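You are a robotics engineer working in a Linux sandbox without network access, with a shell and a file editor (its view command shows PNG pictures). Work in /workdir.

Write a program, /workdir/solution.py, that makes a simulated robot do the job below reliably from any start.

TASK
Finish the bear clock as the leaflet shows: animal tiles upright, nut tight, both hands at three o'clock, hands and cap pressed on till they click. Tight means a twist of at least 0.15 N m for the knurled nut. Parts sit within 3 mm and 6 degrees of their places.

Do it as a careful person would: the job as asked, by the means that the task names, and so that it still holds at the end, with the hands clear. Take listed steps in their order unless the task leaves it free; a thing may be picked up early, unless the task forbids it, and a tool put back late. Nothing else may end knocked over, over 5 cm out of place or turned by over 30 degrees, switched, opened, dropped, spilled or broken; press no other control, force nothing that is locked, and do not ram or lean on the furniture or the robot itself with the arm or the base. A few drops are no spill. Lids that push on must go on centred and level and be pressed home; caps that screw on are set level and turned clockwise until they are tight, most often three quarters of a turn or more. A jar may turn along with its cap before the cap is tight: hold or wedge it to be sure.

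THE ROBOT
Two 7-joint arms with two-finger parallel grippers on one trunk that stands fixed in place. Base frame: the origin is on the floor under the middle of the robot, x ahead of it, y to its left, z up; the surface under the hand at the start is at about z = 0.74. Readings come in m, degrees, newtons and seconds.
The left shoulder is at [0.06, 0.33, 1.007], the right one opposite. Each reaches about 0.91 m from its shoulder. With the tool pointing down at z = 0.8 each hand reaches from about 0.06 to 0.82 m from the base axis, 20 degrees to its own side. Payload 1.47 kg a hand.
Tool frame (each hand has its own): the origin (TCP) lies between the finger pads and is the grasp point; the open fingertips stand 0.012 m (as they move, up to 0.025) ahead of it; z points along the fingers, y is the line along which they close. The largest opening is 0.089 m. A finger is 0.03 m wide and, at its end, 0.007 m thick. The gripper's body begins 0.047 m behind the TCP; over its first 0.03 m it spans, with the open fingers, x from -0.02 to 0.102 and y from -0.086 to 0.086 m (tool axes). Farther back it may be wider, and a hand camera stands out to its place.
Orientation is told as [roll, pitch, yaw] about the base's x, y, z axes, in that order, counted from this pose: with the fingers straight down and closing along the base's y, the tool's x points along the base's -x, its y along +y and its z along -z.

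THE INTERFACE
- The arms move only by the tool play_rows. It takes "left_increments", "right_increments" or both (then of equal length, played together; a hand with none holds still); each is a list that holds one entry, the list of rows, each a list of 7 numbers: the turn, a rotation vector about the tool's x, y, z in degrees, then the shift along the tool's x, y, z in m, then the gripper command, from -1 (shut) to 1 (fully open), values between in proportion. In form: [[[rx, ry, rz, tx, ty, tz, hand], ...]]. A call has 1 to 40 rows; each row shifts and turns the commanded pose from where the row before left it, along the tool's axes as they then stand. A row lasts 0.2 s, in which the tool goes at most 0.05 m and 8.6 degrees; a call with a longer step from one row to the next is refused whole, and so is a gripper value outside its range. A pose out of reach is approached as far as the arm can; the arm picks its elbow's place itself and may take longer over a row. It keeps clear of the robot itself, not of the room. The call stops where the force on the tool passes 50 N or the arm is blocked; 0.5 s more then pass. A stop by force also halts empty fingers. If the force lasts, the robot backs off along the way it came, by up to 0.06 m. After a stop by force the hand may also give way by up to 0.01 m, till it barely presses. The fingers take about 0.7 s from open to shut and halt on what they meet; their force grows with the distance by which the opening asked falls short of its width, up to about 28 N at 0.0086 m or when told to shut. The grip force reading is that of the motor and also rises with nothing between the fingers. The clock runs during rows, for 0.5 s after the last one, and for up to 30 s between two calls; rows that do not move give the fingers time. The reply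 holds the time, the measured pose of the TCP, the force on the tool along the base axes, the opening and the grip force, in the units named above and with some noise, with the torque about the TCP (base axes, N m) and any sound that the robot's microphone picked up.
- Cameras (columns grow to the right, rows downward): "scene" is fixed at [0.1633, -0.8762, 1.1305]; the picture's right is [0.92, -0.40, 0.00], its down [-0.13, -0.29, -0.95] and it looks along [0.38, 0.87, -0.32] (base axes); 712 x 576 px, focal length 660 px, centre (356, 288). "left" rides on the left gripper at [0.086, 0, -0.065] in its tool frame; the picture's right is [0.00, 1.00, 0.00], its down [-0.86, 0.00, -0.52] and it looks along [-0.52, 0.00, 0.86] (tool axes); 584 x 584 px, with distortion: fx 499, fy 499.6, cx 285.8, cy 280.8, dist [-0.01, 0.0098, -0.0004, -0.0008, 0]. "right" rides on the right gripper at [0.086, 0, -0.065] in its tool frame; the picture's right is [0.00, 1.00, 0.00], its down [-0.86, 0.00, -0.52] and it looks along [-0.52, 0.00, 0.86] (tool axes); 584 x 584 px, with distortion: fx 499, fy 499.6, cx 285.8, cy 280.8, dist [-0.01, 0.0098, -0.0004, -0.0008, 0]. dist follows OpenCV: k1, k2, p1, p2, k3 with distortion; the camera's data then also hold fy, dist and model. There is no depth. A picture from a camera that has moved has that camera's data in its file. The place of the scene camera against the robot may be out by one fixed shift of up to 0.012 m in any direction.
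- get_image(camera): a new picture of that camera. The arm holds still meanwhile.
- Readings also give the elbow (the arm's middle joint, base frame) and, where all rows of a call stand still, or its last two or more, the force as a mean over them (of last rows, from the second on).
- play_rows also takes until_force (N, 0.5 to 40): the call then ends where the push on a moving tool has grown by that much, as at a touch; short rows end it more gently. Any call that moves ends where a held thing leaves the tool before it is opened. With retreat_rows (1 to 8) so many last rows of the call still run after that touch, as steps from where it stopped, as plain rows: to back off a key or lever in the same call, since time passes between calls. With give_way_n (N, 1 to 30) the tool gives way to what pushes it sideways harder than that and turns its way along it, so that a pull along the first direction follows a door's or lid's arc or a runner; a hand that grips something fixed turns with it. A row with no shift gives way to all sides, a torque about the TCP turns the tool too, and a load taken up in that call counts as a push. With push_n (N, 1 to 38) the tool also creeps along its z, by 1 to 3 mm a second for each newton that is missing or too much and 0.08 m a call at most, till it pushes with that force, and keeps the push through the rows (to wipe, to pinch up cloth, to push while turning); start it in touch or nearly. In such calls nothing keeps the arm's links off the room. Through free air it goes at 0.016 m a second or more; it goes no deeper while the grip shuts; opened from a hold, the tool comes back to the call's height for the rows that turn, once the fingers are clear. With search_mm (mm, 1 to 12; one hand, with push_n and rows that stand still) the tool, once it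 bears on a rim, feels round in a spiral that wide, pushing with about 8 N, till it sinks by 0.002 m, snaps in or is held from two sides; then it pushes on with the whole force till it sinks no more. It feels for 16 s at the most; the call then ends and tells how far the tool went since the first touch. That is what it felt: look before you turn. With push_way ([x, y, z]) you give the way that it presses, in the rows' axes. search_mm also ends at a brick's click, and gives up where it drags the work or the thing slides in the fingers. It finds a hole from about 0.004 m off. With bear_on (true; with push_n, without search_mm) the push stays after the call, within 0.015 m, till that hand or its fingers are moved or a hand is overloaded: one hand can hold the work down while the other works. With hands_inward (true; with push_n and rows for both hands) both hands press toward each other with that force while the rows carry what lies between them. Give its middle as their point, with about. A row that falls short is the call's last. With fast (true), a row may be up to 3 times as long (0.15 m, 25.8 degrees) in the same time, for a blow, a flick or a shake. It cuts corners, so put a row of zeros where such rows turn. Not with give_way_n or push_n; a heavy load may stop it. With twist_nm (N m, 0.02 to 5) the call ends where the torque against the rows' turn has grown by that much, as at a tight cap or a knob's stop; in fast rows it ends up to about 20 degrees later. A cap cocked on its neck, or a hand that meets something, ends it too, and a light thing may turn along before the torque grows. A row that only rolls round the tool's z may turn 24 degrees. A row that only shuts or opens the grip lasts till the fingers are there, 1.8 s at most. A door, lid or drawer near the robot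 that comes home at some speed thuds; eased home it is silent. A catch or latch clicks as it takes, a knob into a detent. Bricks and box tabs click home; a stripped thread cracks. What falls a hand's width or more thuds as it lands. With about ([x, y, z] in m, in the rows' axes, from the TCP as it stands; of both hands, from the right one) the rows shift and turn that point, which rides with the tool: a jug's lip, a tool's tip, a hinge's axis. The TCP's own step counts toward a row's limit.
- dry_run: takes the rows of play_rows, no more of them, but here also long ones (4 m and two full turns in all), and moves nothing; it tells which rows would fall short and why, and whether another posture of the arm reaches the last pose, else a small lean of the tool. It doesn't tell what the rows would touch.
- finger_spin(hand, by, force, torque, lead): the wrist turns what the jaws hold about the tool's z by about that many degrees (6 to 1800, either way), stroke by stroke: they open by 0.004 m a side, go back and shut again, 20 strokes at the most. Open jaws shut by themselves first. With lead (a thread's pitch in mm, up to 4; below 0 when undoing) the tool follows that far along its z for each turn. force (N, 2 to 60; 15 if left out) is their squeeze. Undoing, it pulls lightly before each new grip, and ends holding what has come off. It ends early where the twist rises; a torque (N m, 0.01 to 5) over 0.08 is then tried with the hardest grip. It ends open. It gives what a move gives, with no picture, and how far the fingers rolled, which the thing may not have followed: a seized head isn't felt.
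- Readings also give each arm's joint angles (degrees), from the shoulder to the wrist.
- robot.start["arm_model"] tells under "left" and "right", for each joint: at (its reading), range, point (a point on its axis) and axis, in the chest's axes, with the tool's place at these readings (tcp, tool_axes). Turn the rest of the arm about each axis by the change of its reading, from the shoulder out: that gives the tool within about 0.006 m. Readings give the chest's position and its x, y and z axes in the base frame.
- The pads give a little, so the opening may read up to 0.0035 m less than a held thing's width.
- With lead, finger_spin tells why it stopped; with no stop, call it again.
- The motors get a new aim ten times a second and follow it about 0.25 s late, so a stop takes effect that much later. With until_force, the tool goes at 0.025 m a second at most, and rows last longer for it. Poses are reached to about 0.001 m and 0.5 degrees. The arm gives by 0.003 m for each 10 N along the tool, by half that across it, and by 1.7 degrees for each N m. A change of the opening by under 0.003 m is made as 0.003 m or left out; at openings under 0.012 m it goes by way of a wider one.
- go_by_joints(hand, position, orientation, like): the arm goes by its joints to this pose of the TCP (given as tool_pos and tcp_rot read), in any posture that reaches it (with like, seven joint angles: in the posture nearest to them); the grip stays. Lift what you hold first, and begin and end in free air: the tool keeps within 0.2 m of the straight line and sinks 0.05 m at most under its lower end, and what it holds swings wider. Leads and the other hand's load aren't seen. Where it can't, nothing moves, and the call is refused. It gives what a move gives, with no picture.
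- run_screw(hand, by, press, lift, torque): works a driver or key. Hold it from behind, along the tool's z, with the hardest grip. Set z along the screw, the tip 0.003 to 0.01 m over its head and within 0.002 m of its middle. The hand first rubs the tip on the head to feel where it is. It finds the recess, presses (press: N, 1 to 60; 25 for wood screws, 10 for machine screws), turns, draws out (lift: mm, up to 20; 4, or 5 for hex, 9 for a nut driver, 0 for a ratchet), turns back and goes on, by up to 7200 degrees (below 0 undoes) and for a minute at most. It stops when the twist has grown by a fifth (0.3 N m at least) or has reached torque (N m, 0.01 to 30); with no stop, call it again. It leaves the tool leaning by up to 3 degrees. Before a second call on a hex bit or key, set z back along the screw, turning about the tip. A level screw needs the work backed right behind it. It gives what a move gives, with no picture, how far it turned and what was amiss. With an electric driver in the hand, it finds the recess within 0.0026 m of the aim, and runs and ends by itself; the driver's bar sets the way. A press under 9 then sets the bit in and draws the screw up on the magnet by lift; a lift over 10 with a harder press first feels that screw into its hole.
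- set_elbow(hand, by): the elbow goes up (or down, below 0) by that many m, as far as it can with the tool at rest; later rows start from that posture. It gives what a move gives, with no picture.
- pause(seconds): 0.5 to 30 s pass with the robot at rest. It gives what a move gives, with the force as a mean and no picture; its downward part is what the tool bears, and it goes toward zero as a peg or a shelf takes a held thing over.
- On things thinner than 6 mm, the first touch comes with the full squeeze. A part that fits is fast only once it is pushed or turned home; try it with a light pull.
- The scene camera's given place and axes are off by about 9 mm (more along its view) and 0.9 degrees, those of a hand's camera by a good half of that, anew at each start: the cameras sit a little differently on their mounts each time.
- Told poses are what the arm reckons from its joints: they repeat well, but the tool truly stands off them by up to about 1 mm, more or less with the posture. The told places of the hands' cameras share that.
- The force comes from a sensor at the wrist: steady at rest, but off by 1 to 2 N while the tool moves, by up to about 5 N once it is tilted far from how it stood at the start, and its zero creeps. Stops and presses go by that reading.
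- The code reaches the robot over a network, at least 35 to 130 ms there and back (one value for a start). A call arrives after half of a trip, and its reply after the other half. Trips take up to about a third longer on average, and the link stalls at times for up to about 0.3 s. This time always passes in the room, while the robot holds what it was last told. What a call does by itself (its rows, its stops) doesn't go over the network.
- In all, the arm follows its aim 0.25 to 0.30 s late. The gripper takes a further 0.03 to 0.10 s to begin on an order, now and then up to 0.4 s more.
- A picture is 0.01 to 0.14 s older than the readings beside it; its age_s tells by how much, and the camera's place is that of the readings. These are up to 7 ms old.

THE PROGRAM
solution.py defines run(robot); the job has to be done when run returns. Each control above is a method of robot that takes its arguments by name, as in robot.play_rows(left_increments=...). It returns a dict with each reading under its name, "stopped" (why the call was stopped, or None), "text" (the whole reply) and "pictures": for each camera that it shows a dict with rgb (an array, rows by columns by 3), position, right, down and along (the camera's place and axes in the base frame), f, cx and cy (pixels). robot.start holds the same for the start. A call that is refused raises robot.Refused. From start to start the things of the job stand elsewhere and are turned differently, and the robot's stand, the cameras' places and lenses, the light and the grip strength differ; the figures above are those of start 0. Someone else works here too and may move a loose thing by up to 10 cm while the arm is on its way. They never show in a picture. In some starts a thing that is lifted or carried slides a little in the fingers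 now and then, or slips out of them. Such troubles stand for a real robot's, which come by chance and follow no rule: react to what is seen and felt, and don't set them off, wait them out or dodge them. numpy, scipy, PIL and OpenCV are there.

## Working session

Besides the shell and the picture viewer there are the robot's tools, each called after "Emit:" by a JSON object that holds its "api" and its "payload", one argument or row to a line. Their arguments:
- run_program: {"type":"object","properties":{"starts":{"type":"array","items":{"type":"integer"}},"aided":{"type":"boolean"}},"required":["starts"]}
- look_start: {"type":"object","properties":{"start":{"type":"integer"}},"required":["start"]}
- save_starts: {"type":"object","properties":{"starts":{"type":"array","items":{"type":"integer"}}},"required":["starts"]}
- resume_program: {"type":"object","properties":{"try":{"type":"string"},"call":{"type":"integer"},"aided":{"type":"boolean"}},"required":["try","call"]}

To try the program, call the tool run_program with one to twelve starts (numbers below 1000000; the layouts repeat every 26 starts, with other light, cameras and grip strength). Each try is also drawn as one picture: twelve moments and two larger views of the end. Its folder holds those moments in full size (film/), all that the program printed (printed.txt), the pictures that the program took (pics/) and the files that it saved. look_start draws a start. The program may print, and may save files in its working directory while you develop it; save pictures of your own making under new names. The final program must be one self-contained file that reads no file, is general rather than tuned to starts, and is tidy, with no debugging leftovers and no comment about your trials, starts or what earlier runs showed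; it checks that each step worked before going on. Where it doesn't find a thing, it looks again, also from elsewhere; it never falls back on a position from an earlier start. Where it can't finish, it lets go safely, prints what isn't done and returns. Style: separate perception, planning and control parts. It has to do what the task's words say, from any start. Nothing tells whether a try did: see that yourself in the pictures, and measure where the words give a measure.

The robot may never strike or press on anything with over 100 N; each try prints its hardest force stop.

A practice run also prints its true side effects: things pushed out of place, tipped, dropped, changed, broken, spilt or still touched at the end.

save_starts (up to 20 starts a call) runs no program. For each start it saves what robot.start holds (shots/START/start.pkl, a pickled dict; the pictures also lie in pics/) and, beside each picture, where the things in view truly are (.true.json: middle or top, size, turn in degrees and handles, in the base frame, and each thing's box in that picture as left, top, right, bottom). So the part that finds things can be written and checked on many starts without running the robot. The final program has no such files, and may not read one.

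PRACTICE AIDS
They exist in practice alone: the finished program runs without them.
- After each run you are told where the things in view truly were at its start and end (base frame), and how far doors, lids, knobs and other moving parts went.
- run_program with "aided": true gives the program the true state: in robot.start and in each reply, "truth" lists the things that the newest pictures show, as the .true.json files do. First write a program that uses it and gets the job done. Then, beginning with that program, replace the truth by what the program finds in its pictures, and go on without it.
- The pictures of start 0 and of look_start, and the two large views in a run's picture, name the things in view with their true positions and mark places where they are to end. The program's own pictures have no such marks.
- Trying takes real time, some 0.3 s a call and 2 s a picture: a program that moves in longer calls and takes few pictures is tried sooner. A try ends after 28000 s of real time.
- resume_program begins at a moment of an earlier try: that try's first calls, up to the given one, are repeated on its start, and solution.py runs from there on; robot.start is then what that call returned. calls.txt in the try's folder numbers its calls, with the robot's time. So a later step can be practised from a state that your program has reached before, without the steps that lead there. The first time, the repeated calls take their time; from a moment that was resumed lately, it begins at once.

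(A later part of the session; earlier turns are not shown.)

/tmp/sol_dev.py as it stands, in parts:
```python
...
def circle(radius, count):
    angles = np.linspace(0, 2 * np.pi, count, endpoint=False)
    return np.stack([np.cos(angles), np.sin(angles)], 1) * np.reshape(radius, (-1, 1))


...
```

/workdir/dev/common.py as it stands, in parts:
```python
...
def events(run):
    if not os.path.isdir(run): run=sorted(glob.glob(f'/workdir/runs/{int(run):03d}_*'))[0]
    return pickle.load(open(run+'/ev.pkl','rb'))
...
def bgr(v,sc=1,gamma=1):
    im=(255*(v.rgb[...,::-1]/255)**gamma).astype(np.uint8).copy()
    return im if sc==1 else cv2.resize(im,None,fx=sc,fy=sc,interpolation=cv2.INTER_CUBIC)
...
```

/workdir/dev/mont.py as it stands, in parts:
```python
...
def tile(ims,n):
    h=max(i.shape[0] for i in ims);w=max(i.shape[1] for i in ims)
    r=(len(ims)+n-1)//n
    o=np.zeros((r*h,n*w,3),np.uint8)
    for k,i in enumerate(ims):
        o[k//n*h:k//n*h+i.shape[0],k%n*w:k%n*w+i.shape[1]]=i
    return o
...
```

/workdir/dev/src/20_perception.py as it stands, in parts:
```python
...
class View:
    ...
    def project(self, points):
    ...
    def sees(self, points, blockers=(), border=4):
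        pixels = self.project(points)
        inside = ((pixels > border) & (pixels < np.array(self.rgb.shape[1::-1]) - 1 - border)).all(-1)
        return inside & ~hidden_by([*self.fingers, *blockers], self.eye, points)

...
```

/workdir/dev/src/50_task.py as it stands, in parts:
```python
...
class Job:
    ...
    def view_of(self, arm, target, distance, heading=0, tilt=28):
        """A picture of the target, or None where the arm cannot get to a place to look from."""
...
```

```bash
cd /workdir; cat dev/src/20_perception.py | sed -n 1,380p
```

```text
# ======================================================================================
# Perception
# ======================================================================================

Sighting = namedtuple("Sighting", "kind pose quality")
Matches = namedtuple("Matches", "points normals pixels weights")
SURE = 0.75                                      # a quality that leaves no doubt


class View:
    """One picture of a hand camera, with the camera's pose and what blocks its sight."""

    def __init__(self, picture, mount, tool, opening):
        self.rgb = np.asarray(picture["rgb"], np.float32)
        self.told = camera_pose(picture)
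        self.pose = self.told @ mount
        self.tool = tool
        self.fingers = finger_boxes(tool, opening)
        self.focal = np.array([picture["f"], picture.get("fy", picture["f"])], float)
        self.centre = np.array([picture["cx"], picture["cy"]], float)
        self.distortion = np.array(picture.get("dist", np.zeros(5)), float)

    @property
    def eye(self):
        return self.pose[:3, 3]

    def project(self, points):
        local = (points - self.eye) @ self.pose[:3, :3]
        depth = np.maximum(local[..., 2], 1e-3)
        x, y = np.clip(local[..., 0] / depth, -2, 2), np.clip(local[..., 1] / depth, -2, 2)
        k1, k2, p1, p2, k3 = self.distortion
        r2 = np.minimum(x * x + y * y, 1.5)
        radial = 1 + r2 * (k1 + r2 * (k2 + r2 * k3))
        return self.centre + self.focal * np.stack([x * radial + 2 * p1 * x * y + p2 * (r2 + 2 * x * x),
                                                    y * radial + 2 * p2 * x * y + p1 * (r2 + 2 * y * y)], -1)

    def sees(self, points, blockers=(), border=4):
        pixels = self.project(points)
        inside = ((pixels > border) & (pixels < np.array(self.rgb.shape[1::-1]) - 1 - border)).all(-1)
        return inside & ~hidden_by([*self.fingers, *blockers], self.eye, points)

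    def colours_at(self, points):
        return sample(self.rgb, self.project(points))

    def pixels_per_metre(self, point):
        return self.focal[0] / max((point - self.eye) @ self.pose[:3, 2], 0.02)

    def trace(self, contour, pose):
        """Pixels of a contour and its outward normals in the picture."""
        pixels = self.project(apply(pose, contour.points))
        along = unit(self.project(apply(pose, contour.points + 1e-4 * contour.tangents)) - pixels)
        return pixels, np.stack([-along[:, 1], along[:, 0]], 1)


def camera_pose(picture):
    axes = np.array([picture["right"], picture["down"], picture["along"]], float).T
    return frame(picture["position"], Rotation.from_matrix(axes).as_matrix())


def sample(image, pixels):
    """Interpolated values of an image at an array of pixels."""
    shape = pixels.shape[:-1]
    flat = pixels.reshape(-1, 2).astype(np.float32)
    count = len(flat)
    flat = np.concatenate([flat, np.zeros((-count % 512 + 512, 2), np.float32)]).reshape(-1, 512, 2)
    values = cv2.remap(image, flat, None, cv2.INTER_LINEAR, borderMode=cv2.BORDER_REPLICATE)
    return values.reshape(-1, *image.shape[2:])[:count].reshape(*shape, *image.shape[2:])


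def log_colour(rgb):
    return np.log(np.asarray(rgb, np.float32) + 8)


def chroma(logs):
    return np.stack([logs[..., 0] - logs[..., 1], logs[..., 2] - logs[..., 1]], -1)


# ---- Fitting a model's edges to a picture ---------------------------------------------

def match_edges(view, contour, pose, reach, blockers=()):
    """For each visible contour point, the clearest edge within `reach` pixels along its normal."""
    contour = selected(contour, view.sees(apply(pose, contour.points), blockers))
    pixels, normals = view.trace(contour, pose)
    steps = np.arange(-2 * (int(reach) + 3), 2 * (int(reach) + 3) + 1) / 2
    line = pixels[:, None] + normals[:, None] * steps[:, None]
    aside = (normals[:, ::-1] * (1, -1))[:, None]
    profile = sum(sample(view.rgb, line + k * aside) for k in (-1, 0, 1)) / 3
    slope = np.linalg.norm(gaussian_filter1d(profile, 1.6, axis=1, order=1), axis=2)
    contrast = slope / (gaussian_filter1d(profile.mean(2), 4, axis=1) + 25)
    peaks = np.zeros_like(slope)
    peaks[:, 1:-1] = (slope[:, 1:-1] >= slope[:, :-2]) & (slope[:, 1:-1] > slope[:, 2:])
    merit = peaks * np.sqrt(contrast) * np.exp(-0.5 * (steps / reach) ** 2) * (np.abs(steps) <= reach + 0.5)
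    best = np.clip(merit.argmax(1), 1, len(steps) - 2)
    rows = np.arange(len(best))
    before, top, after = slope[rows, best - 1], slope[rows, best], slope[rows, best + 1]
    offset = steps[best] + 0.25 * (before - after) / np.minimum(before - 2 * top + after, -1e-6)
    weights = np.clip((contrast[rows, best] - 0.008) / 0.025, 0, 1) * (merit[rows, best] > 0)
    return Matches(contour.points, normals, pixels + normals * np.clip(offset, -reach - 1, reach + 1)[:, None], weights)


def align(view, guess, match, spread, reaches, axes=np.eye(4)):
    """The pose near `guess` that best explains the matches, and the share of them that agree with it.

    `spread` tells how far the guess may be off: three shifts (mm) and three turns (degrees), along
    and about `axes`, which are given in the thing's own frame.
    """
    spread = np.concatenate([MM * np.array(spread[:3]), np.radians(spread[3:])])
    pivot, back, delta = guess @ axes, inverse(axes), np.zeros(6)
    for reach in reaches:
        found = match(pivot @ nudge(delta) @ back, reach)
        if len(found.points) < 12:
            return guess, 0.0

        def misfit(d):
            return ((view.project(apply(pivot @ nudge(d) @ back, found.points)) - found.pixels) * found.normals).sum(1)

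        error = misfit(delta)
        slopes = np.stack([(misfit(delta + 1e-5 * axis) - error) / 1e-5 for axis in np.eye(6)], 1)
        for _ in range(5):
            weighted = slopes.T * (found.weights / (1 + (error / (0.5 * reach)) ** 2) ** 2)
            step = -np.linalg.solve(weighted @ slopes + np.diag(spread ** -2), weighted @ error + delta / spread ** 2)
            delta = delta + step
            error = error + slopes @ step
    return pivot @ nudge(delta) @ back, float(np.mean(np.minimum(found.weights, 1) * (np.abs(error) < 1.0)))


# ---- The clock ------------------------------------------------------------------------

def spot_clock(view):
    """Rough pose of the clock from its wooden ring and pale dial, or None. Its 12 is the far numeral."""
    cell = 0.002
    xy = grid(np.arange(0.25, 1.05, cell), np.arange(-0.45, 0.45, cell))
    points = at_height(xy, TABLE_Z + CLOCK_HEIGHT)
    tint = chroma(log_colour(view.colours_at(points)))
    seen = view.sees(points)
    tint -= np.median(tint[seen & (np.linalg.norm(tint, axis=-1) < 0.25)], 0)
    wood = (((tint[..., 0] > 0.12) & (tint[..., 1] < -0.10)) * 2.0 - 1) * seen
    radius = np.linalg.norm(grid(*[np.arange(-75, 76) * cell] * 2), axis=-1)
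    pattern = np.select([radius < DIAL_RADIUS, radius < CLOCK_RADIUS, radius < 0.15], [-1.0, 1.0, -1.0])
    score = cv2.filter2D(wood, -1, pattern / np.abs(pattern).sum(), borderType=cv2.BORDER_CONSTANT)
    if score.max() < 0.5:
        return None
    centre = points[np.unravel_index(score.argmax(), score.shape)]
    poses = [flat_pose(*centre, yaw) for yaw in np.arange(-15, 15, 0.5)]
    ink = at_height((NUMERALS[:, None] + circle(0.0025, 8)).reshape(-1, 2), 0)
    return min(poses, key=lambda pose: log_colour(view.colours_at(apply(pose, ink))).mean())


def match_numerals(view, pose, blockers):
    """The centre of the ink of each numeral that is wholly in sight."""
    patch = grid(*[np.arange(-0.0125, 0.0126, 0.0003)] * 2).reshape(-1, 2)
    patch = patch[np.linalg.norm(patch, axis=1) < 0.0125]
    rim = np.linalg.norm(patch, axis=1) > 0.0115
    basis = at_height(patch, 1.0)
    points, pixels = [], []
    for centre in at_height(NUMERALS, DIAL_HEIGHT):
        area = apply(pose, centre + at_height(patch, 0))
        if not view.sees(area[rim][::8], blockers, border=1).all():
            continue
        grey = view.colours_at(area).mean(1)
        paper = grey > 0.85 * np.percentile(grey, 70)
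        grey = grey / (basis @ np.linalg.lstsq(basis[paper], grey[paper], rcond=None)[0])
        ink = np.clip(0.85 - grey, 0, None)
        if grey[rim].min() > 0.75 and ink.mean() > 0.01:
            points += [centre] * 2
            pixels += [view.project(ink @ area / ink.sum())] * 2
    count = len(points)
    return Matches(np.reshape(points, (-1, 3)), np.tile(np.eye(2), (count // 2, 1)), np.reshape(pixels, (-1, 2)),
                   np.full(count, 12.0))


def clock_contour():
    square = np.array([(1, -1), (1, 1), (-1, 1), (-1, -1)]) * POCKET_HALF
    pockets = [flat_contour(pocket_centre(hour) + square, 0, 24) for hour in range(12)]
    return joined(flat_contour(circle(DIAL_RADIUS, 360), DIAL_HEIGHT, 120), *pockets)


CLOCK_CONTOUR = clock_contour()


def fit_clock(view, guess, blockers, rough=False):
    """The clock's exact pose in this view, or None. `rough` allows for a poor guess and camera pose."""
    scale = view.pixels_per_metre(guess[:3, 3]) * MM

    def match(pose, reach):
        edges = match_edges(view, CLOCK_CONTOUR, pose, reach, blockers)
        return Matches(*map(np.concatenate, zip(edges, match_numerals(view, pose, blockers))))

    if rough:
        guess, _ = align(view, guess, lambda pose, reach: match_edges(
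            view, selected(CLOCK_CONTOUR, slice(120)), pose, reach, blockers),
            (8, 8, 4, 0.3, 0.3, 1), (10 * scale, 5 * scale))
        pose, quality = align(view, guess, match, (4, 4, 5, 1, 1, 2), (4 * scale, 2 * scale, 3, 2, 1.5))
    else:
        pose, quality = align(view, guess, match, (1.5, 1.5, 0.7, 0.1, 0.1, 0.3), (2 * scale, 3, 1.5))
    return pose if quality > (0.45 if rough else 0.68) else None


def calibrate(shots):
    """How the camera sits on its mount, and the clock's pose, from (told camera pose, clock in the camera) pairs."""
    probe = at_height(circle(0.1, 4), 0)

    def unpack(x):
        return nudge(x[:6]), flat_pose(x[6], x[7], x[8], np.degrees(x[9]))

    def misfit(x):
        mount, clock = unpack(x)
        errors = [apply(told @ mount @ seen, probe) - apply(clock, probe) for told, seen in shots]
        priors = [x[:3] / 0.005, x[3:6] / 0.01, [(x[8] - TABLE_Z - CLOCK_HEIGHT) / 0.0003]]
        return np.concatenate([np.ravel(errors) / 0.0004, *priors])

    first = shots[0][0] @ shots[0][1]
    result = least_squares(misfit, np.r_[np.zeros(6), first[:3, 3], np.radians(yaw_of(first))], x_scale=1e-3)
    return (*unpack(result.x), float(np.abs(result.fun[:-7]).max() * 0.0004))


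# ---- The leaflet ----------------------------------------------------------------------

def find_leaflet(views, clock):
    """The leaflet's pose from the line on the table where its bright, warm paper begins, or None."""
    cell, band = 0.002, 3
    ahead, aside = np.arange(0.06, 0.34, cell), np.arange(-0.38, 0.38, cell)
    table = apply(clock, at_height(grid(ahead, aside), -CLOCK_HEIGHT))
    blockers = [Box(clock, (-0.135, -0.135, -CLOCK_HEIGHT), (0.135, 0.135, 0.002))]
    total, count = np.zeros((2, *table.shape[:2]), np.float32)
    for view in views:
        paper = cv2.blur(log_colour(view.colours_at(table)) @ np.float32([1.5, 0.5, -1]), (3, 3))
        seen = view.sees(table, blockers)
        seen &= np.roll(seen, band, 0) & np.roll(seen, -band, 0)
        total += np.clip((np.roll(paper, -band, 0) - np.roll(paper, band, 0) - 0.08) / 0.2, 0, 1) * seen
        count += seen
    edge = np.where(count > 0, total / np.maximum(count, 1) - 0.4, 0).astype(np.float32)
    lines = np.array(list(product(np.arange(0.12, 0.28, cell), np.arange(-15, 15.1, 0.5))))
    rows = (lines[:, :1] - np.tan(np.radians(lines[:, 1:])) * aside - ahead[0]) / cell
    along = sample(edge, np.stack(np.broadcast_arrays(np.arange(len(aside)), rows), -1))
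    scores = cv2.blur(along, (int(2 * LEAFLET_HALF_WIDTH / cell), 1), borderType=cv2.BORDER_CONSTANT)
    line, middle = np.unravel_index(scores.argmax(), scores.shape)
    if scores.max() < 0.15:
        return None
    return clock @ flat_pose(ahead[0] + cell * (rows[line, middle] - 1), aside[middle], -CLOCK_HEIGHT, lines[line, 1])


# ---- The parts ------------------------------------------------------------------------

TABLE_TINT = np.array([-0.04, 0.08], np.float32)
FACE_CELL = 0.00075
FACE_GRID = grid(*[np.arange(-18, 19) * FACE_CELL] * 2)
FACE_MASK = np.linalg.norm(FACE_GRID, axis=-1) < 0.0132


def middle_of(part):
    return apply(part.pose, (0, 0, part.kind.height / 2))


def core_of(part):
    """Points well inside a part's body."""
    return 0.4 * middle_of(part) + 0.6 * apply(part.pose, cloud_of(part.kind))


def overlap(one, other):
    return np.linalg.norm(middle_of(one) - middle_of(other)) < 0.013


def lies_on_table(pose):
    return abs(pose[2, 3] - TABLE_Z) < 0.002 and lean_of(pose) < 4


def resting(kind, pose, level):
    """The pose, raised or lowered until the part touches a level."""
    return shifted(pose, z=level - apply(pose, cloud_of(kind))[:, 2].min())


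def has_fallen_over(pose):
    return lean_of(pose) > 45


def nearest_twin(kind, pose, reference):
    """The same resting pose of a symmetric part, told with the turn nearest to the reference's."""
    off = yaw_of(inverse(reference) @ pose)
    return pose @ flat_pose(0, 0, 0, (wrap(off, kind.symmetry) if kind.symmetry else 0) - off)


def toward_eye(view, point, z):
    """The point at height z on the line of sight through a point."""
    return point + (view.eye - point) * (z - point[..., 2:]) / (view.eye[2] - point[..., 2:])


def likeness(tint, kind, least=0.2):
    """From 0 to 1, how well tints (taken against the table's) agree with a kind's colour."""
    own = chroma(log_colour(kind.colour)) - TABLE_TINT
    along = tint @ own / (own @ own)
    aside = np.abs(tint @ (own[::-1] * (1, -1))) / (own @ own)
    return np.clip((along - least - 1.5 * aside) / 0.25, 0, 1).astype(np.float32)


def normalised(patches):
    """Face patches as unit vectors, without their mean colour and the slope of the light."""
    basis = np.linalg.qr(at_height(FACE_GRID[FACE_MASK], 1.0))[0].astype(np.float32)
    patches = patches - (patches @ basis) @ basis.T
    return unit(patches.reshape(len(patches), -1))


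@lru_cache(None)
def face_patterns():
    """Every tile's face at every tenth degree: the labels (kind, yaw) and the normalised patches."""
    labels, patches = [], []
    for kind in TILES:
        canvas = np.full((300, 300, 3), kind.colour, np.float32)
        for mark in kind.marks:
            cv2.fillPoly(canvas, [np.round(mark_outline(mark) * 1e4 + 150).astype(np.int32)], mark[-1])
        canvas = cv2.GaussianBlur(canvas, None, 7)
        for yaw in range(0, int(kind.symmetry), 10):
            labels.append((kind, yaw))
            patches.append(log_colour(sample(canvas, FACE_GRID[FACE_MASK] @ turn("z", yaw)[:2, :2] * 1e4 + 150)).T)
    return labels, normalised(np.array(patches))


def read_face(view, place, reach=8):
    """The tile whose face best matches the picture near a place (the pose of a foot)."""
    size = FACE_GRID.shape[0]
    xy = grid(*[np.arange(-(size // 2) - reach, size // 2 + reach + 1) * FACE_CELL] * 2)
    blur = max(0.3, 0.5 * FACE_CELL * view.pixels_per_metre(place[:3, 3]))
    pixels = view.project(apply(place, at_height(xy, MARK_HEIGHT)))
    logs = log_colour(sample(cv2.GaussianBlur(view.rgb, None, blur), pixels))
    windows = np.lib.stride_tricks.sliding_window_view(logs, (size, size), axis=(0, 1))[..., FACE_MASK]
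    labels, patterns = face_patterns()
    scores = normalised(windows.reshape(-1, *windows.shape[2:])) @ patterns.T
    spot, label = np.unravel_index(scores.argmax(), scores.shape)
    x, y = (np.array(divmod(spot, 2 * reach + 1)) - reach) * FACE_CELL
    kind, yaw = labels[label]
    return Sighting(kind, place @ flat_pose(x, y, 0, yaw), float(scores.max()))


def search_outline(view, mask, kind, place, reach, lie=None):
    """The pose near a place at which a part's outline best encloses its colour in `mask`.

    The part stands on its foot, unless `lie` gives another pose on the place. A white tile's colour tells
    little, so the edges along its outline count as well.
    """
    period, lie = (max(kind.symmetry, 1), frame((-0.4 * kind.blade, 0, 0))) if lie is None else (180, lie)
    best = Sighting(kind, place, -1.0)
    shifts = at_height(grid(*[np.arange(-reach, reach + 1e-6, 0.0012)] * 2).reshape(-1, 2), 0)
    moved = view.project(apply(place, shifts)) - view.project(place[:3, 3])
    band = 0.0016 * view.pixels_per_metre(place[:3, 3])
    for yaw in np.arange(0, period, 4):
        pose = place @ flat_pose(0, 0, 0, yaw) @ lie
        outline, _ = part_contours(kind, apply(inverse(pose), view.eye))
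        pixels, normals = view.trace(outline, pose)
        pixels = pixels + moved[:, None]
        scores = (sample(mask, pixels - band * normals) - sample(mask, pixels + band * normals)).mean(1)
        if kind.colour == WHITE:
            inner, outer = (log_colour(sample(view.rgb, pixels + side * band * normals)) for side in (-0.6, 0.6))
            scores = scores / 2 + np.minimum(np.linalg.norm(inner - outer, axis=-1) / 0.2, 1).mean(1)
        if scores.max() > best.quality:
            best = Sighting(kind, shifted(pose, *(place[:3, :3] @ shifts[scores.argmax()])), float(scores.max()))
    return best


def fit_part(view, kind, guess, spread, reach=0.0015, axes=None):
    """A part's exact pose near a guess, with the share of its edges that were found.

    The spread is told in the base frame's axes, unless others are given.
    """
    shown = replace(kind, marks=()) if kind.marks and has_fallen_over(guess) else kind

    def match(pose, pixels):
        return match_edges(view, joined(*part_contours(shown, apply(inverse(pose), view.eye))), pose, pixels)

    axes = frame((0, 0, kind.height / 2), guess[:3, :3].T) if axes is None else axes
    first = max(2.5, reach * view.pixels_per_metre(guess[:3, 3]))
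    return Sighting(kind, *align(view, guess, match, spread, np.geomspace(first, 1.5, 4), axes))


def share_in_sight(view, part):
    outline, _ = part_contours(part.kind, apply(inverse(part.pose), view.eye))
    return view.sees(apply(part.pose, outline.points)).mean()


def best_fit(view, kind, guesses, spread, **options):
    """Of the fits from several guesses, the one that most edges speak for."""
```

```bash
cd /workdir; cat dev/src/20_perception.py | sed -n 380,720p
```

```text
    """Of the fits from several guesses, the one that most edges speak for."""
    fits = [fit_part(view, kind, guess, spread, **options) for guess in guesses]
    return max(fits, key=lambda fit: (fit.quality - 0.55) * (0.3 + share_in_sight(view, fit)))


def fit_in_seat(view, kind, seat):
    turns = {"hand": range(-90, 91, 6), "nut": (-10, 0, 10)}.get(kind.shape, (0,))
    return best_fit(view, kind, [seat @ flat_pose(0, 0, 0, yaw) for yaw in turns], (2, 2, 2, 1, 1, 8))


RESTING = (3, 3, 0.2, 0.1, 0.1, 8)               # spread of a part that lies on a known surface
TIPPED = (3, 3, 0.5, 2, 2, 8)                    # of one that has fallen over there
ASLANT = (4, 4, 4, 8, 8, 8)                      # of one that may lie anyhow
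NEARBY = ((0, 0), *circle(0.0025, 6))            # shifts that allow for the two arms' seeing things a little apart


def peaks_of(image, size, least):
    smooth = cv2.GaussianBlur(cv2.blur(image, (size, size)), None, 2)
    spots = np.argwhere((smooth >= cv2.dilate(smooth, np.ones((size, size)))) & (smooth > least))
    kept = []
    for spot in spots:
        if all(np.linalg.norm(spot - other) > size for other in kept):
            kept.append(spot)
    return [tuple(spot) for spot in kept]


def find_parts(view, xs, ys, free):
    """All parts that lie on the table within the ranges xs, ys. `free` tells which points show bare table."""
    cell = 0.0015
    points = at_height(grid(np.arange(*xs, cell), np.arange(*ys, cell)), TABLE_Z + 0.009)
    seen = view.sees(points) & free(points)
    if seen.sum() < 400:
        return []
    logs = log_colour(cv2.GaussianBlur(view.rgb, None, 0.7))
    top = sample(logs, view.project(points))
    table = np.median(top[seen], 0)
    top = np.where(seen[..., None], top, table)
    light = cv2.medianBlur(np.clip(40 * top.mean(-1), 0, 255).astype(np.uint8), 41) / 40
    tint = chroma(top - table)
    striking = np.maximum(np.clip((np.linalg.norm(tint, axis=-1) - 0.15) / 0.1, 0, 1),
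                          np.clip((top.mean(-1) - light - 0.12) / 0.15, 0, 1)).astype(np.float32)
    found = []

    def accept(hint):
        fit = fit_part(view, hint.kind, hint.pose, RESTING)
        if fit.quality > 0.5 and share_in_sight(view, fit) > 0.85:
            found.append(fit._replace(quality=max(fit.quality, hint.quality)) if hint.kind.marks else fit)

    def unclaimed(point):
        return not any(hidden_by(part_boxes(s.kind, s.pose), view.eye, point[None])[0] for s in found)

    for spot in peaks_of(striking, 15, 0.45):
        face = read_face(view, frame(toward_eye(view, points[spot], TABLE_Z + 0.011) * (1, 1, 0) + (0, 0, TABLE_Z)))
        if face.quality > 0.6 and unclaimed(points[spot]):
            accept(face)
    for kind in FITTINGS:
        mask = likeness(chroma(logs - table), kind)
        size = int((0.6 * kind.blade or kind.width) / cell) | 1
        for spot in peaks_of(likeness(tint, kind), size, 0.1 if kind.blade else 0.4):
            if unclaimed(points[spot]):
                middle = toward_eye(view, points[spot], TABLE_Z + (0.003 if kind.blade else kind.height / 2))
                place = frame((*middle[:2], TABLE_Z))
                outline = search_outline(view, mask, kind, place, 0.004 + 0.25 * kind.blade)
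                if outline.quality > 0.55:
                    accept(outline)
    return found


# ---- Parts that have been dropped -----------------------------------------------------

DIAL_OVER_TABLE = np.array([0.67, 0.61, 0.48], np.float32)       # the difference of their log colours


def colour_mask(view, kind, clock, bare):
    """From 0 to 1, how much each pixel has a kind's colour. `bare` are points at which the table shows."""
    logs = log_colour(cv2.GaussianBlur(view.rgb, None, 0.7))
    rim = np.round(view.project(apply(clock, at_height(circle(DIAL_RADIUS, 90), 0)))).astype(np.int32)
    on_dial = cv2.fillPoly(np.zeros(logs.shape[:2], np.uint8), [rim], 1) > 0
    dial = np.median(logs[on_dial] if on_dial.any() else logs.reshape(-1, 3), 0)
    table = np.median(sample(logs, view.project(bare)), 0) if len(bare) > 30 else dial - DIAL_OVER_TABLE
    if kind.colour != WHITE:
        return likeness(chroma(logs - table), kind, least=0.45)
    logs -= np.where(on_dial[..., None], dial, table)
    tint, light = cv2.GaussianBlur(chroma(logs), None, 1.5), logs.mean(-1)
    paler = np.maximum(likeness(tint, kind, least=0.15), (light - 0.1) / 0.2)
    greyer = np.maximum((tint[..., 1] - 0.02) / 0.025, (-light - 0.3) / 0.2)     # a bluer top and darker sides
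    return np.where(on_dial, greyer, paler).clip(0, 1) * (np.linalg.norm(tint, axis=-1) < 0.25)


def likely_places(view, mask, kind, places):
    """The few places at which the mask has a patch about as large as the part."""
    def share(*radii):
        return sample(mask, view.project(places[:, None] + at_height(circle(radii * 8, 16), kind.height / 2))).mean(1)

    inner, outer = share(0.002, 0.006), share(kind.radius + 0.008, kind.radius + 0.012)
    return [frame(places[best]) for best in np.argsort(outer - inner)[:8] if inner[best] - outer[best] > 0.15]


def ways_to_lie(view, kind, mask, places, likely):
    """For each way in which a part may lie: its spread, and the poses that are worth a try.

    Faces are looked for at all the places, outlines at the likely ones.
    """
    def clearest(hints, count):
        return sorted((hint for hint in hints if hint.kind is kind), key=lambda hint: -hint.quality)[:count]

    def aslant(hints, *rises):
        return [swung(hint, toward_eye(view, middle_of(hint), middle_of(hint)[2] + rise), (*lean, 0))
                for hint, rise, lean in product(hints, rises, ((0, 0), *circle(np.radians(20), 6)))]

    if kind.shape == "tile":
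        hints = clearest([read_face(view, frame(place)) for place in places], 2)
    else:
        hints = clearest([search_outline(view, mask, kind, place, 0.006 + 0.25 * kind.blade) for place in likely], 2)
    yield RESTING, [hint.pose for hint in hints]
    yield ASLANT, aslant(hints, -0.005, 0, 0.006, 0.013, 0.022, 0.033, 0.044)
    for pitch in {"tile": (90, -90, 180), "nut": (90, -90, 180), "cap": (90, -90)}.get(kind.shape, ()):
        lie = resting(kind, frame(rotation=turn("y", pitch)) @ flat_pose(0, 0, -kind.height / 2, kind.flats[0]), 0)
        hints = clearest([search_outline(view, mask, kind, place, 0.009, lie) for place in likely], 1)
        yield TIPPED, [swung(hint, middle_of(hint) + slide * hint.pose[:3, 2], (0, 0, yaw))
                       for hint, slide, yaw in product(hints, MM * np.arange(-4, 5, 2), np.radians((-12, 0, 12)))]
        if kind.shape == "tile":                                         # it may have sunk into a pocket, or lean
            yield ASLANT, aslant(hints, -0.005, 0)


def is_misread(view, part):
    """Whether a part that seems to have fallen over is really a tile with its face up."""
    place = frame((*middle_of(part)[:2], apply(part.pose, cloud_of(part.kind))[:, 2].min()))
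    return has_fallen_over(part.pose) and read_face(view, place).quality > SURE


def swung(part, middle, rotation):
    """A part's pose, turned by a rotation vector about its middle and with that middle put elsewhere."""
    return nudge((*middle, *rotation)) @ shifted(part.pose, *-middle_of(part))


def agreed(views, part, spread):
    """A sighting fitted to several views in turn, with the quality that they give it together."""
    for view in views * 2:
        part = fit_part(view, part.kind, part.pose, spread)
    quality = np.mean([fit_part(view, part.kind, part.pose, (0.3, 0.3, 0.3, 1, 1, 1)).quality for view in views])
    return part._replace(quality=quality - (0.06 if spread is ASLANT else 0))


# ---- A part in the fingers ------------------------------------------------------------

def fit_held(view, kind, held):
    """Where a part is in the fingers, given where it was. Between the pads it can only slide, pitch and spin."""
    across = unit(inverse(held)[:3, 1] * (1, 1, 0))
    axes = frame((0, 0, kind.height / 2), np.array([np.cross(across, (0, 0, 1)), across, (0, 0, 1)]).T)
    spin = {"nut": 4, "hand": 2}.get(kind.shape, 1)
    best = fit_part(view, kind, view.tool @ held, (1.0, 0.6, 0.5, 0.3, 1.5, spin), axes=axes)
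    if best.quality < SURE:
        starts = [view.tool @ shifted(held, x=slide, z=slide) @ axes @ frame(rotation=turn("y", pitch)) @ inverse(axes)
                  for slide in np.arange(-0.0075, 0.008, 0.0015) for pitch in (-16, 0, 16)]
        slid = best_fit(view, kind, starts, (4, 0.6, 4, 0.3, 8, spin), axes=axes)
        slid = fit_part(view, kind, slid.pose, (2, 0.6, 2, 0.3, 3, spin), axes=axes)
        best = slid if slid.quality > best.quality + 0.25 else best
    return best._replace(pose=inverse(view.tool) @ best.pose)


# ---- What is known of the table -------------------------------------------------------

@dataclass
class Scene:
    clock: np.ndarray
    middle: np.ndarray = None                    # where the clock stood at first; the room is told from there
    leaflet: np.ndarray = None
    loose: list = field(default_factory=list)    # sightings of the parts that lie about
    done: list = field(default_factory=list)     # steps whose part is in its place
    tried: list = field(default_factory=list)    # tool poses of grasps that have failed

    def walls(self):
        x, y = self.clock[:2, 3] if self.middle is None else self.middle
        return [Box(frame(), (x + ROOM_AHEAD, -2, 0), (2, 2, 2)), Box(frame(), (-2, y + ROOM_LEFT, 0), (2, 2, 2)),
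                Box(frame(), (-2, -2, 0), (2, y - ROOM_RIGHT, TABLE_Z + 0.08))]

    def leaflet_box(self):
        """The leaflet or, until it is found, all the space in which it may stand."""
        half = LEAFLET_HALF_WIDTH if self.leaflet is not None else 0.31
        foot = self.leaflet if self.leaflet is not None else frame((*self.clock[:2, 3] + (0.14, 0), TABLE_Z))
        sheet = foot @ frame(rotation=turn("y", np.degrees(np.arctan(LEAFLET_SLOPE))))
        return Box(sheet, (-0.003, -half, 0), (0.2, half, LEAFLET_HEIGHT * np.hypot(1, LEAFLET_SLOPE)))

    def clock_body(self):
        ears = [cylinder(self.clock @ frame((*ear, 0)), EAR_RADIUS, -CLOCK_HEIGHT, 0) for ear in EARS]
        return [cylinder(self.clock, CLOCK_RADIUS, -CLOCK_HEIGHT, 0), *ears]

    def on_clock(self, margin=0.0015):
        parts = [box for step in self.done for box in part_boxes(step.kind, self.clock @ step.seat, margin)]
        return [cylinder(self.clock, 0.003 + margin, 0, SPINDLE_HEIGHT), *parts]

    def obstacles(self, apart_from=None):
        """All that an arm could run into; the table comes first."""
        parts = [box for part in self.loose if part is not apart_from for box in part_boxes(part.kind, part.pose, 0)]
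        return [Box(frame(), (-2, -2, 0), (2, 2, TABLE_Z)), *self.walls(), self.leaflet_box(),
                *self.clock_body(), *self.on_clock(0), *parts]

    def surface_at(self, xy):
        """The height of the clock's top where it stands, and the table's elsewhere."""
        return np.where(distance_to(self.clock_body(), at_height(xy, TABLE_Z + 0.01)) < 0, self.clock[2, 3], TABLE_Z)

    def lacking(self, kind):
        """How many parts of a kind are neither in their places nor known to lie about."""
        needed = sum(step.kind is kind for step in LEAFLET_STEPS)
        return needed - sum(known.kind is kind for known in self.done + self.loose)

    def is_threaded(self, kind, pose):
        """Whether a part at this pose has the spindle in its hole."""
        below_tip = pose[2, 3] < self.clock[2, 3] + SPINDLE_HEIGHT
        return kind.shape != "tile" and below_tip and gap_between(pose, self.clock) < 0.004

    def shows_table(self, view, points):
        leaflet = [] if self.leaflet is None else [self.leaflet_box()]
        solid = [*self.walls(), *leaflet, *self.clock_body()]
        return ((distance_to(solid, points) > 0.003) & ~hidden_by(leaflet, view.eye, points)
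                & (distance_to(solid, toward_eye(view, points, self.clock[2, 3])) > 0.002))

    def note_clock(self, view, guess=None, blockers=()):
        """Bring the clock's pose up to date from a picture. Returns its pose as this picture has it, or None."""
        guess, blockers = self.clock if guess is None else guess, [*self.on_clock(), *blockers]

        def level(pose):
            return flat_pose(*pose[:2, 3], self.clock[2, 3], yaw_of(pose))

        def starts():
            yield from (shifted(guess, *offset) for offset in (*NEARBY, *circle(0.005, 12)))
            rough = fit_clock(view, guess, blockers, rough=True)
            if rough is not None:
                yield level(rough)

        for start in starts():
            clock = fit_clock(view, start, blockers)
            if clock is not None:
                self.clock = level(clock)
                return clock
        return None

    def note_parts(self, view):
        """Bring the list of the parts on the table up to date from a picture. Strays stay as they are listed."""
        x, y = self.middle
        strays = [part for part in self.loose if not lies_on_table(part.pose)]
        found = find_parts(view, (x - ROOM_BEHIND, x + ROOM_AHEAD), (y - ROOM_RIGHT, y + ROOM_LEFT),
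                           lambda points: self.shows_table(view, points))
        found = strays + [new for new in found if not any(overlap(new, stray) for stray in strays)]
        for old in self.loose:
            if any(overlap(old, new) for new in found):
                continue
            around = apply(old.pose, at_height(circle(old.kind.radius + 0.004, 12), 0.005))
            in_sight = view.sees(around).all() and self.shows_table(view, around).all()
            if in_sight and view.pixels_per_metre(around[0]) > 1200:
                old = fit_part(view, old.kind, old.pose, RESTING)
                if old.quality < 0.5:
                    continue
            found.append(old)
        self.loose = found

    def stray_fits(self, view, kind, near, reach):
        """The best fit, with its spread, for each way in which a part may lie within reach of a spot."""
        spots = (near + grid(*[np.arange(-0.14, 0.141, 0.01)] * 2)).reshape(-1, 2)
        places = at_height(spots, self.surface_at(spots))
        places = places[view.sees(places + (0, 0, 0.01), border=25) & (spots[:, 0] > self.middle[0] - ROOM_BEHIND)]
        bare = places[self.shows_table(view, places)]
        known = [(step.kind, self.clock @ step.seat) for step in self.done]
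        known += [part[:2] for part in self.loose if part.quality > SURE]
        alike = [box for other, pose in known if other.colour == kind.colour or pose[2, 3] < TABLE_Z + 0.01
                 for box in part_boxes(other, pose)]
        solid = [box for other, pose in known if "tile" in (kind.shape, other.shape)
                 for box in part_boxes(other, pose, 0)]
        free = distance_to([*self.walls(), self.leaflet_box(), *alike], places + (0, 0, 0.005)) > 0.006
        places = places[free & (np.abs(places[:, :2] - near).max(1) < reach)]
        if not len(places):
            return []
        mask = colour_mask(view, kind, self.clock, bare)
        level = distance_to(solid if kind.shape == "tile" else [], places + (0, 0, 0.005)) > 0.003
        fits = [(best_fit(view, kind, guesses, spread, reach=0.002), spread) for spread, guesses
                in ways_to_lie(view, kind, mask, places, likely_places(view, mask, kind, places[level])) if guesses]
        return [(fit, spread) for fit, spread in fits if not is_misread(view, fit)
                and distance_to(alike, middle_of(fit)[None])[0] > 0.002 and distance_to(solid, core_of(fit)).min() > 0]

    def suspect(self, view, kind, near):
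        """A sighting of a missing part that calls for a closer look, or None."""
        if kind in (NUT, CAP):                                           # one view cannot tell whether these stand
            seen = [part for part in self.loose if part.kind is kind]
            self.loose = [part for part in self.loose if part.kind is not kind]
            if seen:
                return max(seen, key=lambda part: part.quality)
        fits = self.stray_fits(view, kind, near, 0.15) if self.lacking(kind) > 0 else []
        return max((fit for fit, _ in fits if fit.quality > 0.45), key=lambda fit: fit.quality, default=None)

    def note_stray(self, views, suspect):
        """List a suspected part, lying in the way that fits all the views best."""
        fits = [agreed(views, *fit) for view in views
                for fit in self.stray_fits(view, suspect.kind, middle_of(suspect)[:2], 0.015 + suspect.kind.blade)]
        fits = [fit for fit in fits if fit.quality > 0.5 and not any(is_misread(view, fit) for view in views)]
        if fits:
            best = max(fits, key=lambda fit: fit.quality)
            self.loose = [part for part in self.loose if part.quality > SURE or not overlap(part, best)] + [best]

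    def claim(self, view, part):
        """Strike a part off the loose ones, and tell its exact pose from a close picture."""
        flat = lies_on_table(part.pose)
        self.loose = [other for other in self.loose if other is not part]
        if flat:
            self.note_parts(view)
        seen = [other for other in self.loose if other.kind is part.kind and gap_between(other.pose, part.pose) < 0.005]
        fit = seen[0] if seen else best_fit(view, part.kind, [shifted(part.pose, *shift) for shift in NEARBY], RESTING)
        pose = nearest_twin(part.kind, fit.pose, part.pose)
        if fit.quality < 0.5 or angle_between(pose, part.pose) > 10:
            raise Trouble("it no longer lies as it did")
        self.loose = [other for other in self.loose if not any(other is same for same in seen)]
        return flat_pose(*pose[:2, 3], TABLE_Z, yaw_of(pose)) if flat else pose

    def is_seated(self, view, kind, seat, degrees):
        """Whether a picture shows a part in its seat, which is given in the clock's frame."""
        clock = self.note_clock(view, blockers=part_boxes(kind, self.clock @ seat))
        if clock is None:
            return False
        seat = clock @ seat
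        part = fit_in_seat(view, kind, seat)
        off = inverse(seat) @ part.pose
        turned = 0 if kind in (NUT, CAP) else abs(yaw_of(off))
        sure = part.quality > (0.65 if kind.blade else 0.5) and share_in_sight(view, part) > 0.75
        return sure and np.linalg.norm(off[:3, 3]) < 0.0025 and turned < degrees and lean_of(off) < 5

    def has_turned(self, view, kind, seat):
        """Whether a picture shows a hand's blade pointing off its way. The fingertips may hide the hub."""
        seat = self.clock @ seat
        part = fit_in_seat(view, kind, seat)
        return part.quality > 0.6 and share_in_sight(view, part) > 0.6 and abs(yaw_of(inverse(seat) @ part.pose)) > 4

    def shows_face(self, view, step):
        """Whether a picture of the whole clock shows a step's tile upright in its pocket."""
        seat = self.clock @ step.seat
        face = read_face(view, seat)
        turned = abs(wrap(yaw_of(face.pose) - yaw_of(seat), step.kind.symmetry))
        return face.kind is step.kind and face.quality > 0.6 and gap_between(face.pose, seat) < 0.004 and turned < 15
```

```bash
cd /workdir; sed -n 1,56p runs/055_start7/log.txt | cut -c1-220; cat dev/t56.py; ls runs/055_start7 runs/055_start7/pics | head -40
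```

```text
   1.1 #1 l go_by_   [ 447.2  120.8 1035.6] F [0.2, 0.0, 0.1] Mz -0.01 w 0.0887 J [  28   -8    0  114    0   74 -150]  
   3.4 #2 l go_by_   [ 320.8  340.  1029.5] F [0.0, -0.1, -0.2] Mz 0.0 w 0.0887 J [  -3  -44    1  143    0   81 -151]  
   5.9 #3 r go_by_   [ 485.1 -224.3 1001.1] F [0.1, -0.1, 0.1] Mz 0.0 w 0.0887 J [  15   -7    0  119    0   68 -140]  
   7.4 #4 r go_by_   [ 320.2 -340.2 1029.5] F [0.2, 0.1, -0.1] Mz 0.0 w 0.0887 J [   0  -44   -2  143   -1   81 -139]  
  10.9 #5 r go_by_   [ 620.7  -11.  1091.2] F [0.0, -0.1, 0.0] Mz 0.0 w 0.0887 J [26 12  4 92 -1 48  1]  
  10.9 #6 picture 0 right pose-aim [ 0.04  0.02  0.49  0.03 -0.2  -0.06]
  10.9    clock [-0.17 -1.25 -4.21  0.16  0.18 -3.11]
  14.2 #7 r go_by_   [645.8  -4.3 966.9] F [-0.1, -0.2, -0.1] Mz 0.0 w 0.0887 J [  26   49    2   44    3   89 -112]  
  14.2 #8 picture 1 right pose-aim [-0.24 -0.47  0.17  0.09  0.    0.06]
  14.2    clock [ 1.63 -0.93 -6.05 -0.16  0.14 -3.2 ]
  17.5 #9 r go_by_   [704.3 -30.5 952.6] F [0.3, 0.0, 0.0] Mz 0.0 w 0.0887 J [25 44 -1 59  0 67  0]  
  17.5 #10 picture 2 right pose-aim [ 0.06 -0.85 -0.36 -0.21  0.1   0.05]
  17.5    clock [-2.44 -0.33 -5.43  0.09  0.17 -3.14]
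  20.8 #11 r go_by_   [685.2 -90.9 967.7] F [0.2, 0.0, -0.1] Mz 0.0 w 0.0887 J [ 23  48  -2  46  -4  88 113]  
  20.8 #12 picture 3 right pose-aim [ 0.37  0.36 -0.58  0.18 -0.2   0.18]
  20.8    clock [-1.18  0.9  -5.8  -0.   -0.07 -1.15]
  20.8    calib [ 1.87  5.32 -3.91  0.06  0.21 -0.2 ] [683.77 -42.4  769.96] 0.1 err 0.5
  24.1 #13 r go_by_   [ 489.2 -209.8 1001.4] F [0.1, 0.3, 0.0] Mz -0.02 w 0.0887 J [ 16 -24   0 145   0  31   0]  
  24.1 #14 picture 4 right pose-aim [-0.05  0.48  0.31  0.05 -0.1  -0.09]
  26.3 #15 r go_by_   [ 798.  -361.4 1001.4] F [-0.1, 0.0, 0.1] Mz 0.0 w 0.0887 J [-1 34 -2 75  2 43 -1]  
  26.3 #16 picture 5 right pose-aim [-0.17  0.1   0.25  0.12 -0.1   0.14]
  29.2 #17 r go_by_   [ 559.4 -417.6 1002.5] F [0.1, -0.1, -0.2] Mz 0.01 w 0.0887 J [-10 -11   0 134   0  29   0]  
  29.2 #18 picture 6 right pose-aim [ 1.19 -0.49 -0.27  0.11 -0.   -0.01]
  31.1 #19 r go_by_   [ 319.9 -339.9 1030.3] F [0.0, 0.0, -0.3] Mz 0.01 w 0.0887 J [ -2 -44   0 143   0  81  -2]  
  35.7 #20 l go_by_   [ 664.7  -31.2 1091.5] F [0.1, 0.2, 0.2] Mz -0.02 w 0.0887 J [31 25  0 74  0 53  0]  
  35.7 #21 picture 7 left pose-aim [ 0.29  0.16  0.24  0.08 -0.1   0.23]
  35.7    clock [ 0.48 -0.81  0.66 -0.03 -0.21 -2.  ]
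  39.1 #22 l go_by_   [673.1  35.7 955.3] F [-0.1, 0.0, 0.1] Mz -0.01 w 0.0887 J [ 26  44  -3  56   6  78 121]  
  39.1 #23 picture 8 left pose-aim [-0.03 -0.28 -0.25  0.19 -0.1  -0.16]
  39.1    clock [-0.14 -2.74 -3.06  0.29  0.35 -2.65]
  42.6 #24 l go_by_   [684.  -31.8 954.2] F [0.3, 0.2, 0.1] Mz -0.03 w 0.0887 J [30 37  1 74 -1 49  0]  
  42.6 #25 picture 9 left pose-aim [-0.4  -0.54 -0.1  -0.05 -0.1   0.14]
  42.6    clock [ 0.18 -0.88 -0.38  0.03 -0.25 -3.  ]
  46.1 #26 l go_by_   [605.7 -76.3 955.8] F [0.1, 0.1, 0.3] Mz 0.0 w 0.0887 J [  38   44   -1   56   -4   77 -122]  
  46.1 #27 picture 10 left pose-aim [-0.54  0.02 -0.71 -0.02 -0.1  -0.18]
  46.1    clock [ 0.89 -0.01 -2.8  -0.31  0.12 -3.14]
  46.1    calib [-5.82  5.03  0.97 -0.19  0.09  0.32] [683.67 -41.1  769.92] 0.18 err 0.45
  49.6 #28 l go_by_   [ 490.1  130.5 1001.6] F [0.0, -0.3, 0.5] Mz 0.0 w 0.0887 J [ 26 -18  -1 140  -1  30   1]  
  49.6 #29 picture 11 left pose-aim [-0.49 -0.57 -0.15  0.08 -0.1  -0.14]
  52.6 #30 l go_by_   [ 797.3  280.2 1002.3] F [0.4, 0.0, 0.4] Mz -0.01 w 0.0887 J [ 4 34 -1 75  0 43  0]  
  52.6 #31 picture 12 left pose-aim [-0.28  0.47 -0.83  0.22 -0.   -0.03]
  55.5 #32 l go_by_   [ 557.6  338.  1001.7] F [0.3, -0.2, 0.6] Mz 0.02 w 0.0887 J [  2 -13  -3 136  -1  30   0]  
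  55.5 #33 picture 13 left pose-aim [-0.29  0.46 -0.15 -0.13 -0.2   0.06]
  55.5    leaflet (array([886.17, -18.48]), -1) 0.6s
  55.5    parts 1.1s ['blue  512.1 -163.2 9 q0.99', 'hen t 530.6 -258.3 4 q0.93', 'pigle 659.3 -212.4 24 q0.80', 'yello 681.8 -308.3 36 q0.95']
  55.5    parts 1.1s ['yello 680.7 -308.6 35 q0.93', 'green 793.1 -245.8 62 q0.96', 'long  644.9 -379.7 -137 q0.99']
  55.5    parts 1.1s ['yello 680.9 -307.7 36 q0.94', 'long  645.3 -378.8 -137 q0.99', 'short 467.2 -411.3 -69 q1.00']
  55.5    parts 0.7s ['cow t 512.4 70.3 -30 q0.94', 'green 559.6 167.3 70 q0.97', 'pink  575.1 241.5 63 q0.95', 'yello 653.3 136.8 27 q0.95']
  55.5    parts 0.7s ['blue  839.8 210.8 15 q0.94', 'cap 738.6 251.0 -1 q0.82']
  55.5    parts 0.7s ['green 560.1 166.5 70 q0.87', 'pink  575.6 240.7 64 q0.88', 'roset 586.2 409.3 44 q0.90', 'knurl 727.3 407.1 24 q0.90', 'cap 738.7 251.4 -0 q0.92']
  63.1 #34 l go_by_   [483.5 -43.3 885.6] F [0.7, 0.0, 1.3] Mz -0.02 w 0.0887 J [ 40  14   2 118  -1  33   1]  
  63.1 #35 picture 14 left pose-aim [ 0.88  1.77  0.14  0.01 -0.   -0.02]
  63.1    parts 0.6s []
  63.1    suspect panda tile (array([610.74, -32.69, 776.03]), 79, 0.52) 4.3s
  71.4 #36 l go_by_   [612.5 -22.3 883. ] F [0.3, 0.0, 0.5] Mz -0.01 w 0.0887 J [ 28  38   0  79  17  60 -83]  
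  71.4 #37 picture 15 left pose-aim [ 0.13  0.69  0.15 -0.18 -0.1  -0.07]
from t27 import *
K=kinds(S); run=sys.argv[1]; D=events(run); ims=[]
P=np.array(eval(sys.argv[4]))
for i in range(int(sys.argv[2]),int(sys.argv[3])):
    e=D['ev'][i]; v=view_of(S,D,i)
    if not v.sees(P[None])[0]: continue
    r=int(.04*v.pixels_per_metre(P)); sc=3; im=bgr(v,sc); c=v.project(P)*sc
    raw=cv2.resize(crop(im,c,r*sc),(200,200),interpolation=cv2.INTER_AREA)
    for f in e['fits']:
        if f[0]=='part':
            k=K[f[1]]; c2=S.part_contours(k,S.apply(S.inverse(f[2]),v.eye))[0]
            for u in v.project(S.apply(f[2],c2.points)): cv2.circle(im,tuple(np.round((u+.5)*sc-.5).astype(int)),2,(0,0,255),-1)
    im=cv2.resize(crop(im,c,r*sc),(200,200),interpolation=cv2.INTER_AREA); cv2.putText(raw,f'{i} {e["arm"][0]}',(2,14),0,.5,(0,0,255),1); ims+=[raw,im]
cv2.imwrite('out/a.png',tile(ims,6))
runs/055_start7:
calls.txt
ev.pkl
film
film.png
log.txt
pics
printed.txt
solution.py

runs/055_start7/pics:
000_left.json
000_left.png
000_right.json
000_right.png
000_scene.json
000_scene.png
008_right.json
008_right.png
010_right.json
010_right.png
013_right.json
013_right.png
015_right.json
015_right.png
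018_right.json
018_right.png
020_right.json
020_right.png
023_right.json
023_right.png
027_left.json
027_left.png
029_left.json
029_left.png
032_left.json
032_left.png
034_left.json
034_left.png
037_left.json
```

```bash
cd /workdir; cat > dev/t60.py <<'E'
from t27 import *
run=sys.argv[1]; D=events(run); P=np.array(eval(sys.argv[2])); ims=[]
for i in eval(sys.argv[3]):
    v=view_of(S,D,i); im=bgr(v,1).copy(); c=v.project(P)
    cv2.circle(im,tuple(np.round(c).astype(int)),30,(0,0,255),1); cv2.putText(im,f'{i} {v.sees(P[None])[0]}',(2,14),0,.5,(0,0,255),1)
    ims.append(im)
cv2.imwrite('out/a.png',tile(ims,3))
E
OMP_NUM_THREADS=1 python dev/t60.py 055_start7 "(0.735,0.132,0.751)" "[11,12,13]"; cat dev/t27.py | head -40
```

```text
from common import *
S=load('30'); SC=pickle.load(open('out/scenes.pkl','rb'))
class A: pass
def setup(s):
    d=SC[s]; arms=[]
    for h in('left','right'):
        a=A(); a.name=h; a.chain=S.Kinematics(d['model'][h],S.frame(d['chest'][0],np.array(d['chest'][1]).T)); a.keep_out=S.rest_space(-1 if h=='left' else 1); a.rest=S.rest_pose(1 if h=='left' else -1); arms.append(a)
    L=d['leaflet'] if s not in(14,17) else d['clock']@S.flat_pose(.185,.07,-.03,0)
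    return arms,S.Scene(d['clock'],d['clock'][:2,3],L,[S.Sighting(getattr(S,n),p,1) for n,p in d['parts']])
def routes(plan,sc,z=.02):
    kind=plan.part.kind; ld=S.load_points(kind,S.inverse(plan.grasp)); ob=[*sc.obstacles(plan.part),plan.arm.keep_out]; ch=plan.arm.chain
    a,b=plan.part.pose@plan.grasp,S.shifted(plan.target@plan.grasp,z=z)
    t=''
    if S.plan_route(ch,plan.arm.rest,S.shifted(a,z=S.HOVER),.04,ob) is None: t+='NOAPPROACH '
    if S.plan_carry(ch,a,b,kind.width,ob,ld) is None:
        t+='joints ' if S.plan_route(ch,S.shifted(a,z=.06),b,kind.width,ob,ld) else 'NOCARRY '
    if S.plan_route(ch,S.shifted(b,z=S.HOVER-z),plan.arm.rest,.089,ob) is None: t+='NOBACK '
    return t
if __name__=='__main__':
  rng=np.random.default_rng(int(sys.argv[1])); from collections import Counter; cnt=Counter()
  for n in range(int(sys.argv[2])):
    s=rng.integers(26); arms,sc=setup(s)
    k=rng.integers(len(sc.loose)); part=sc.loose[k]
    if part.kind.shape in('hand','rosette'): continue
    order=[st.kind for st in S.LEAFLET_STEPS]
    sc.loose=[p for p in sc.loose if order.index(p.kind)>=order.index(part.kind) and p is not part]
    pitch=rng.choice([90,90,180])
    for _ in range(50):
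        xy=part.pose[:2,3]+(sc.clock[:2,3]-part.pose[:2,3])*rng.uniform(0,.8)+rng.normal(0,.015,2)
        pose=S.resting(part.kind,S.flat_pose(*xy,0,rng.uniform(0,360))@S.frame(rotation=S.turn('y',pitch)@S.turn('z',part.kind.flats[0])),float(sc.surface_at(xy)))
        if S.distance_to(sc.obstacles()[1:],S.apply(pose,S.cloud_of(part.kind))+(0,0,.001)).min()>0: break
    part=part._replace(pose=pose); sc.loose.append(part)
    t=time.time(); plan=S.plan_righting(arms,sc,part)
    r='NOPLAN' if plan is None else routes(plan,sc) or 'ok'
    cnt[r,int(pitch)]+=1
    if r not in('ok','joints '): print(s,part.kind.name,pitch,xy-sc.middle,round(np.degrees(np.arctan2(pose[1,2],pose[0,2]))),r,plan and (plan.arm.name,plan.target[:2,3],round(plan.cost,1)),'room %.3f'%S.distance_to(sc.obstacles(part)[1:],pose[None,:3,3])[0],f'{time.time()-t:.1f}s',flush=True)
  print(cnt)Traceback (most recent call last):
  File "/workdir/dev/t60.py", line 2, in <module>
    run=sys.argv[1]; D=events(run); P=np.array(eval(sys.argv[2])); ims=[]
                       ~~~~~~^^^^^
  File "/workdir/dev/common.py", line 19, in events
    if not os.path.isdir(run): run=sorted(glob.glob(f'/workdir/runs/{int(run):03d}_*'))[0]
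                                                                     ~~~^^^^^
ValueError: invalid literal for int() with base 10: '055_start7'
```

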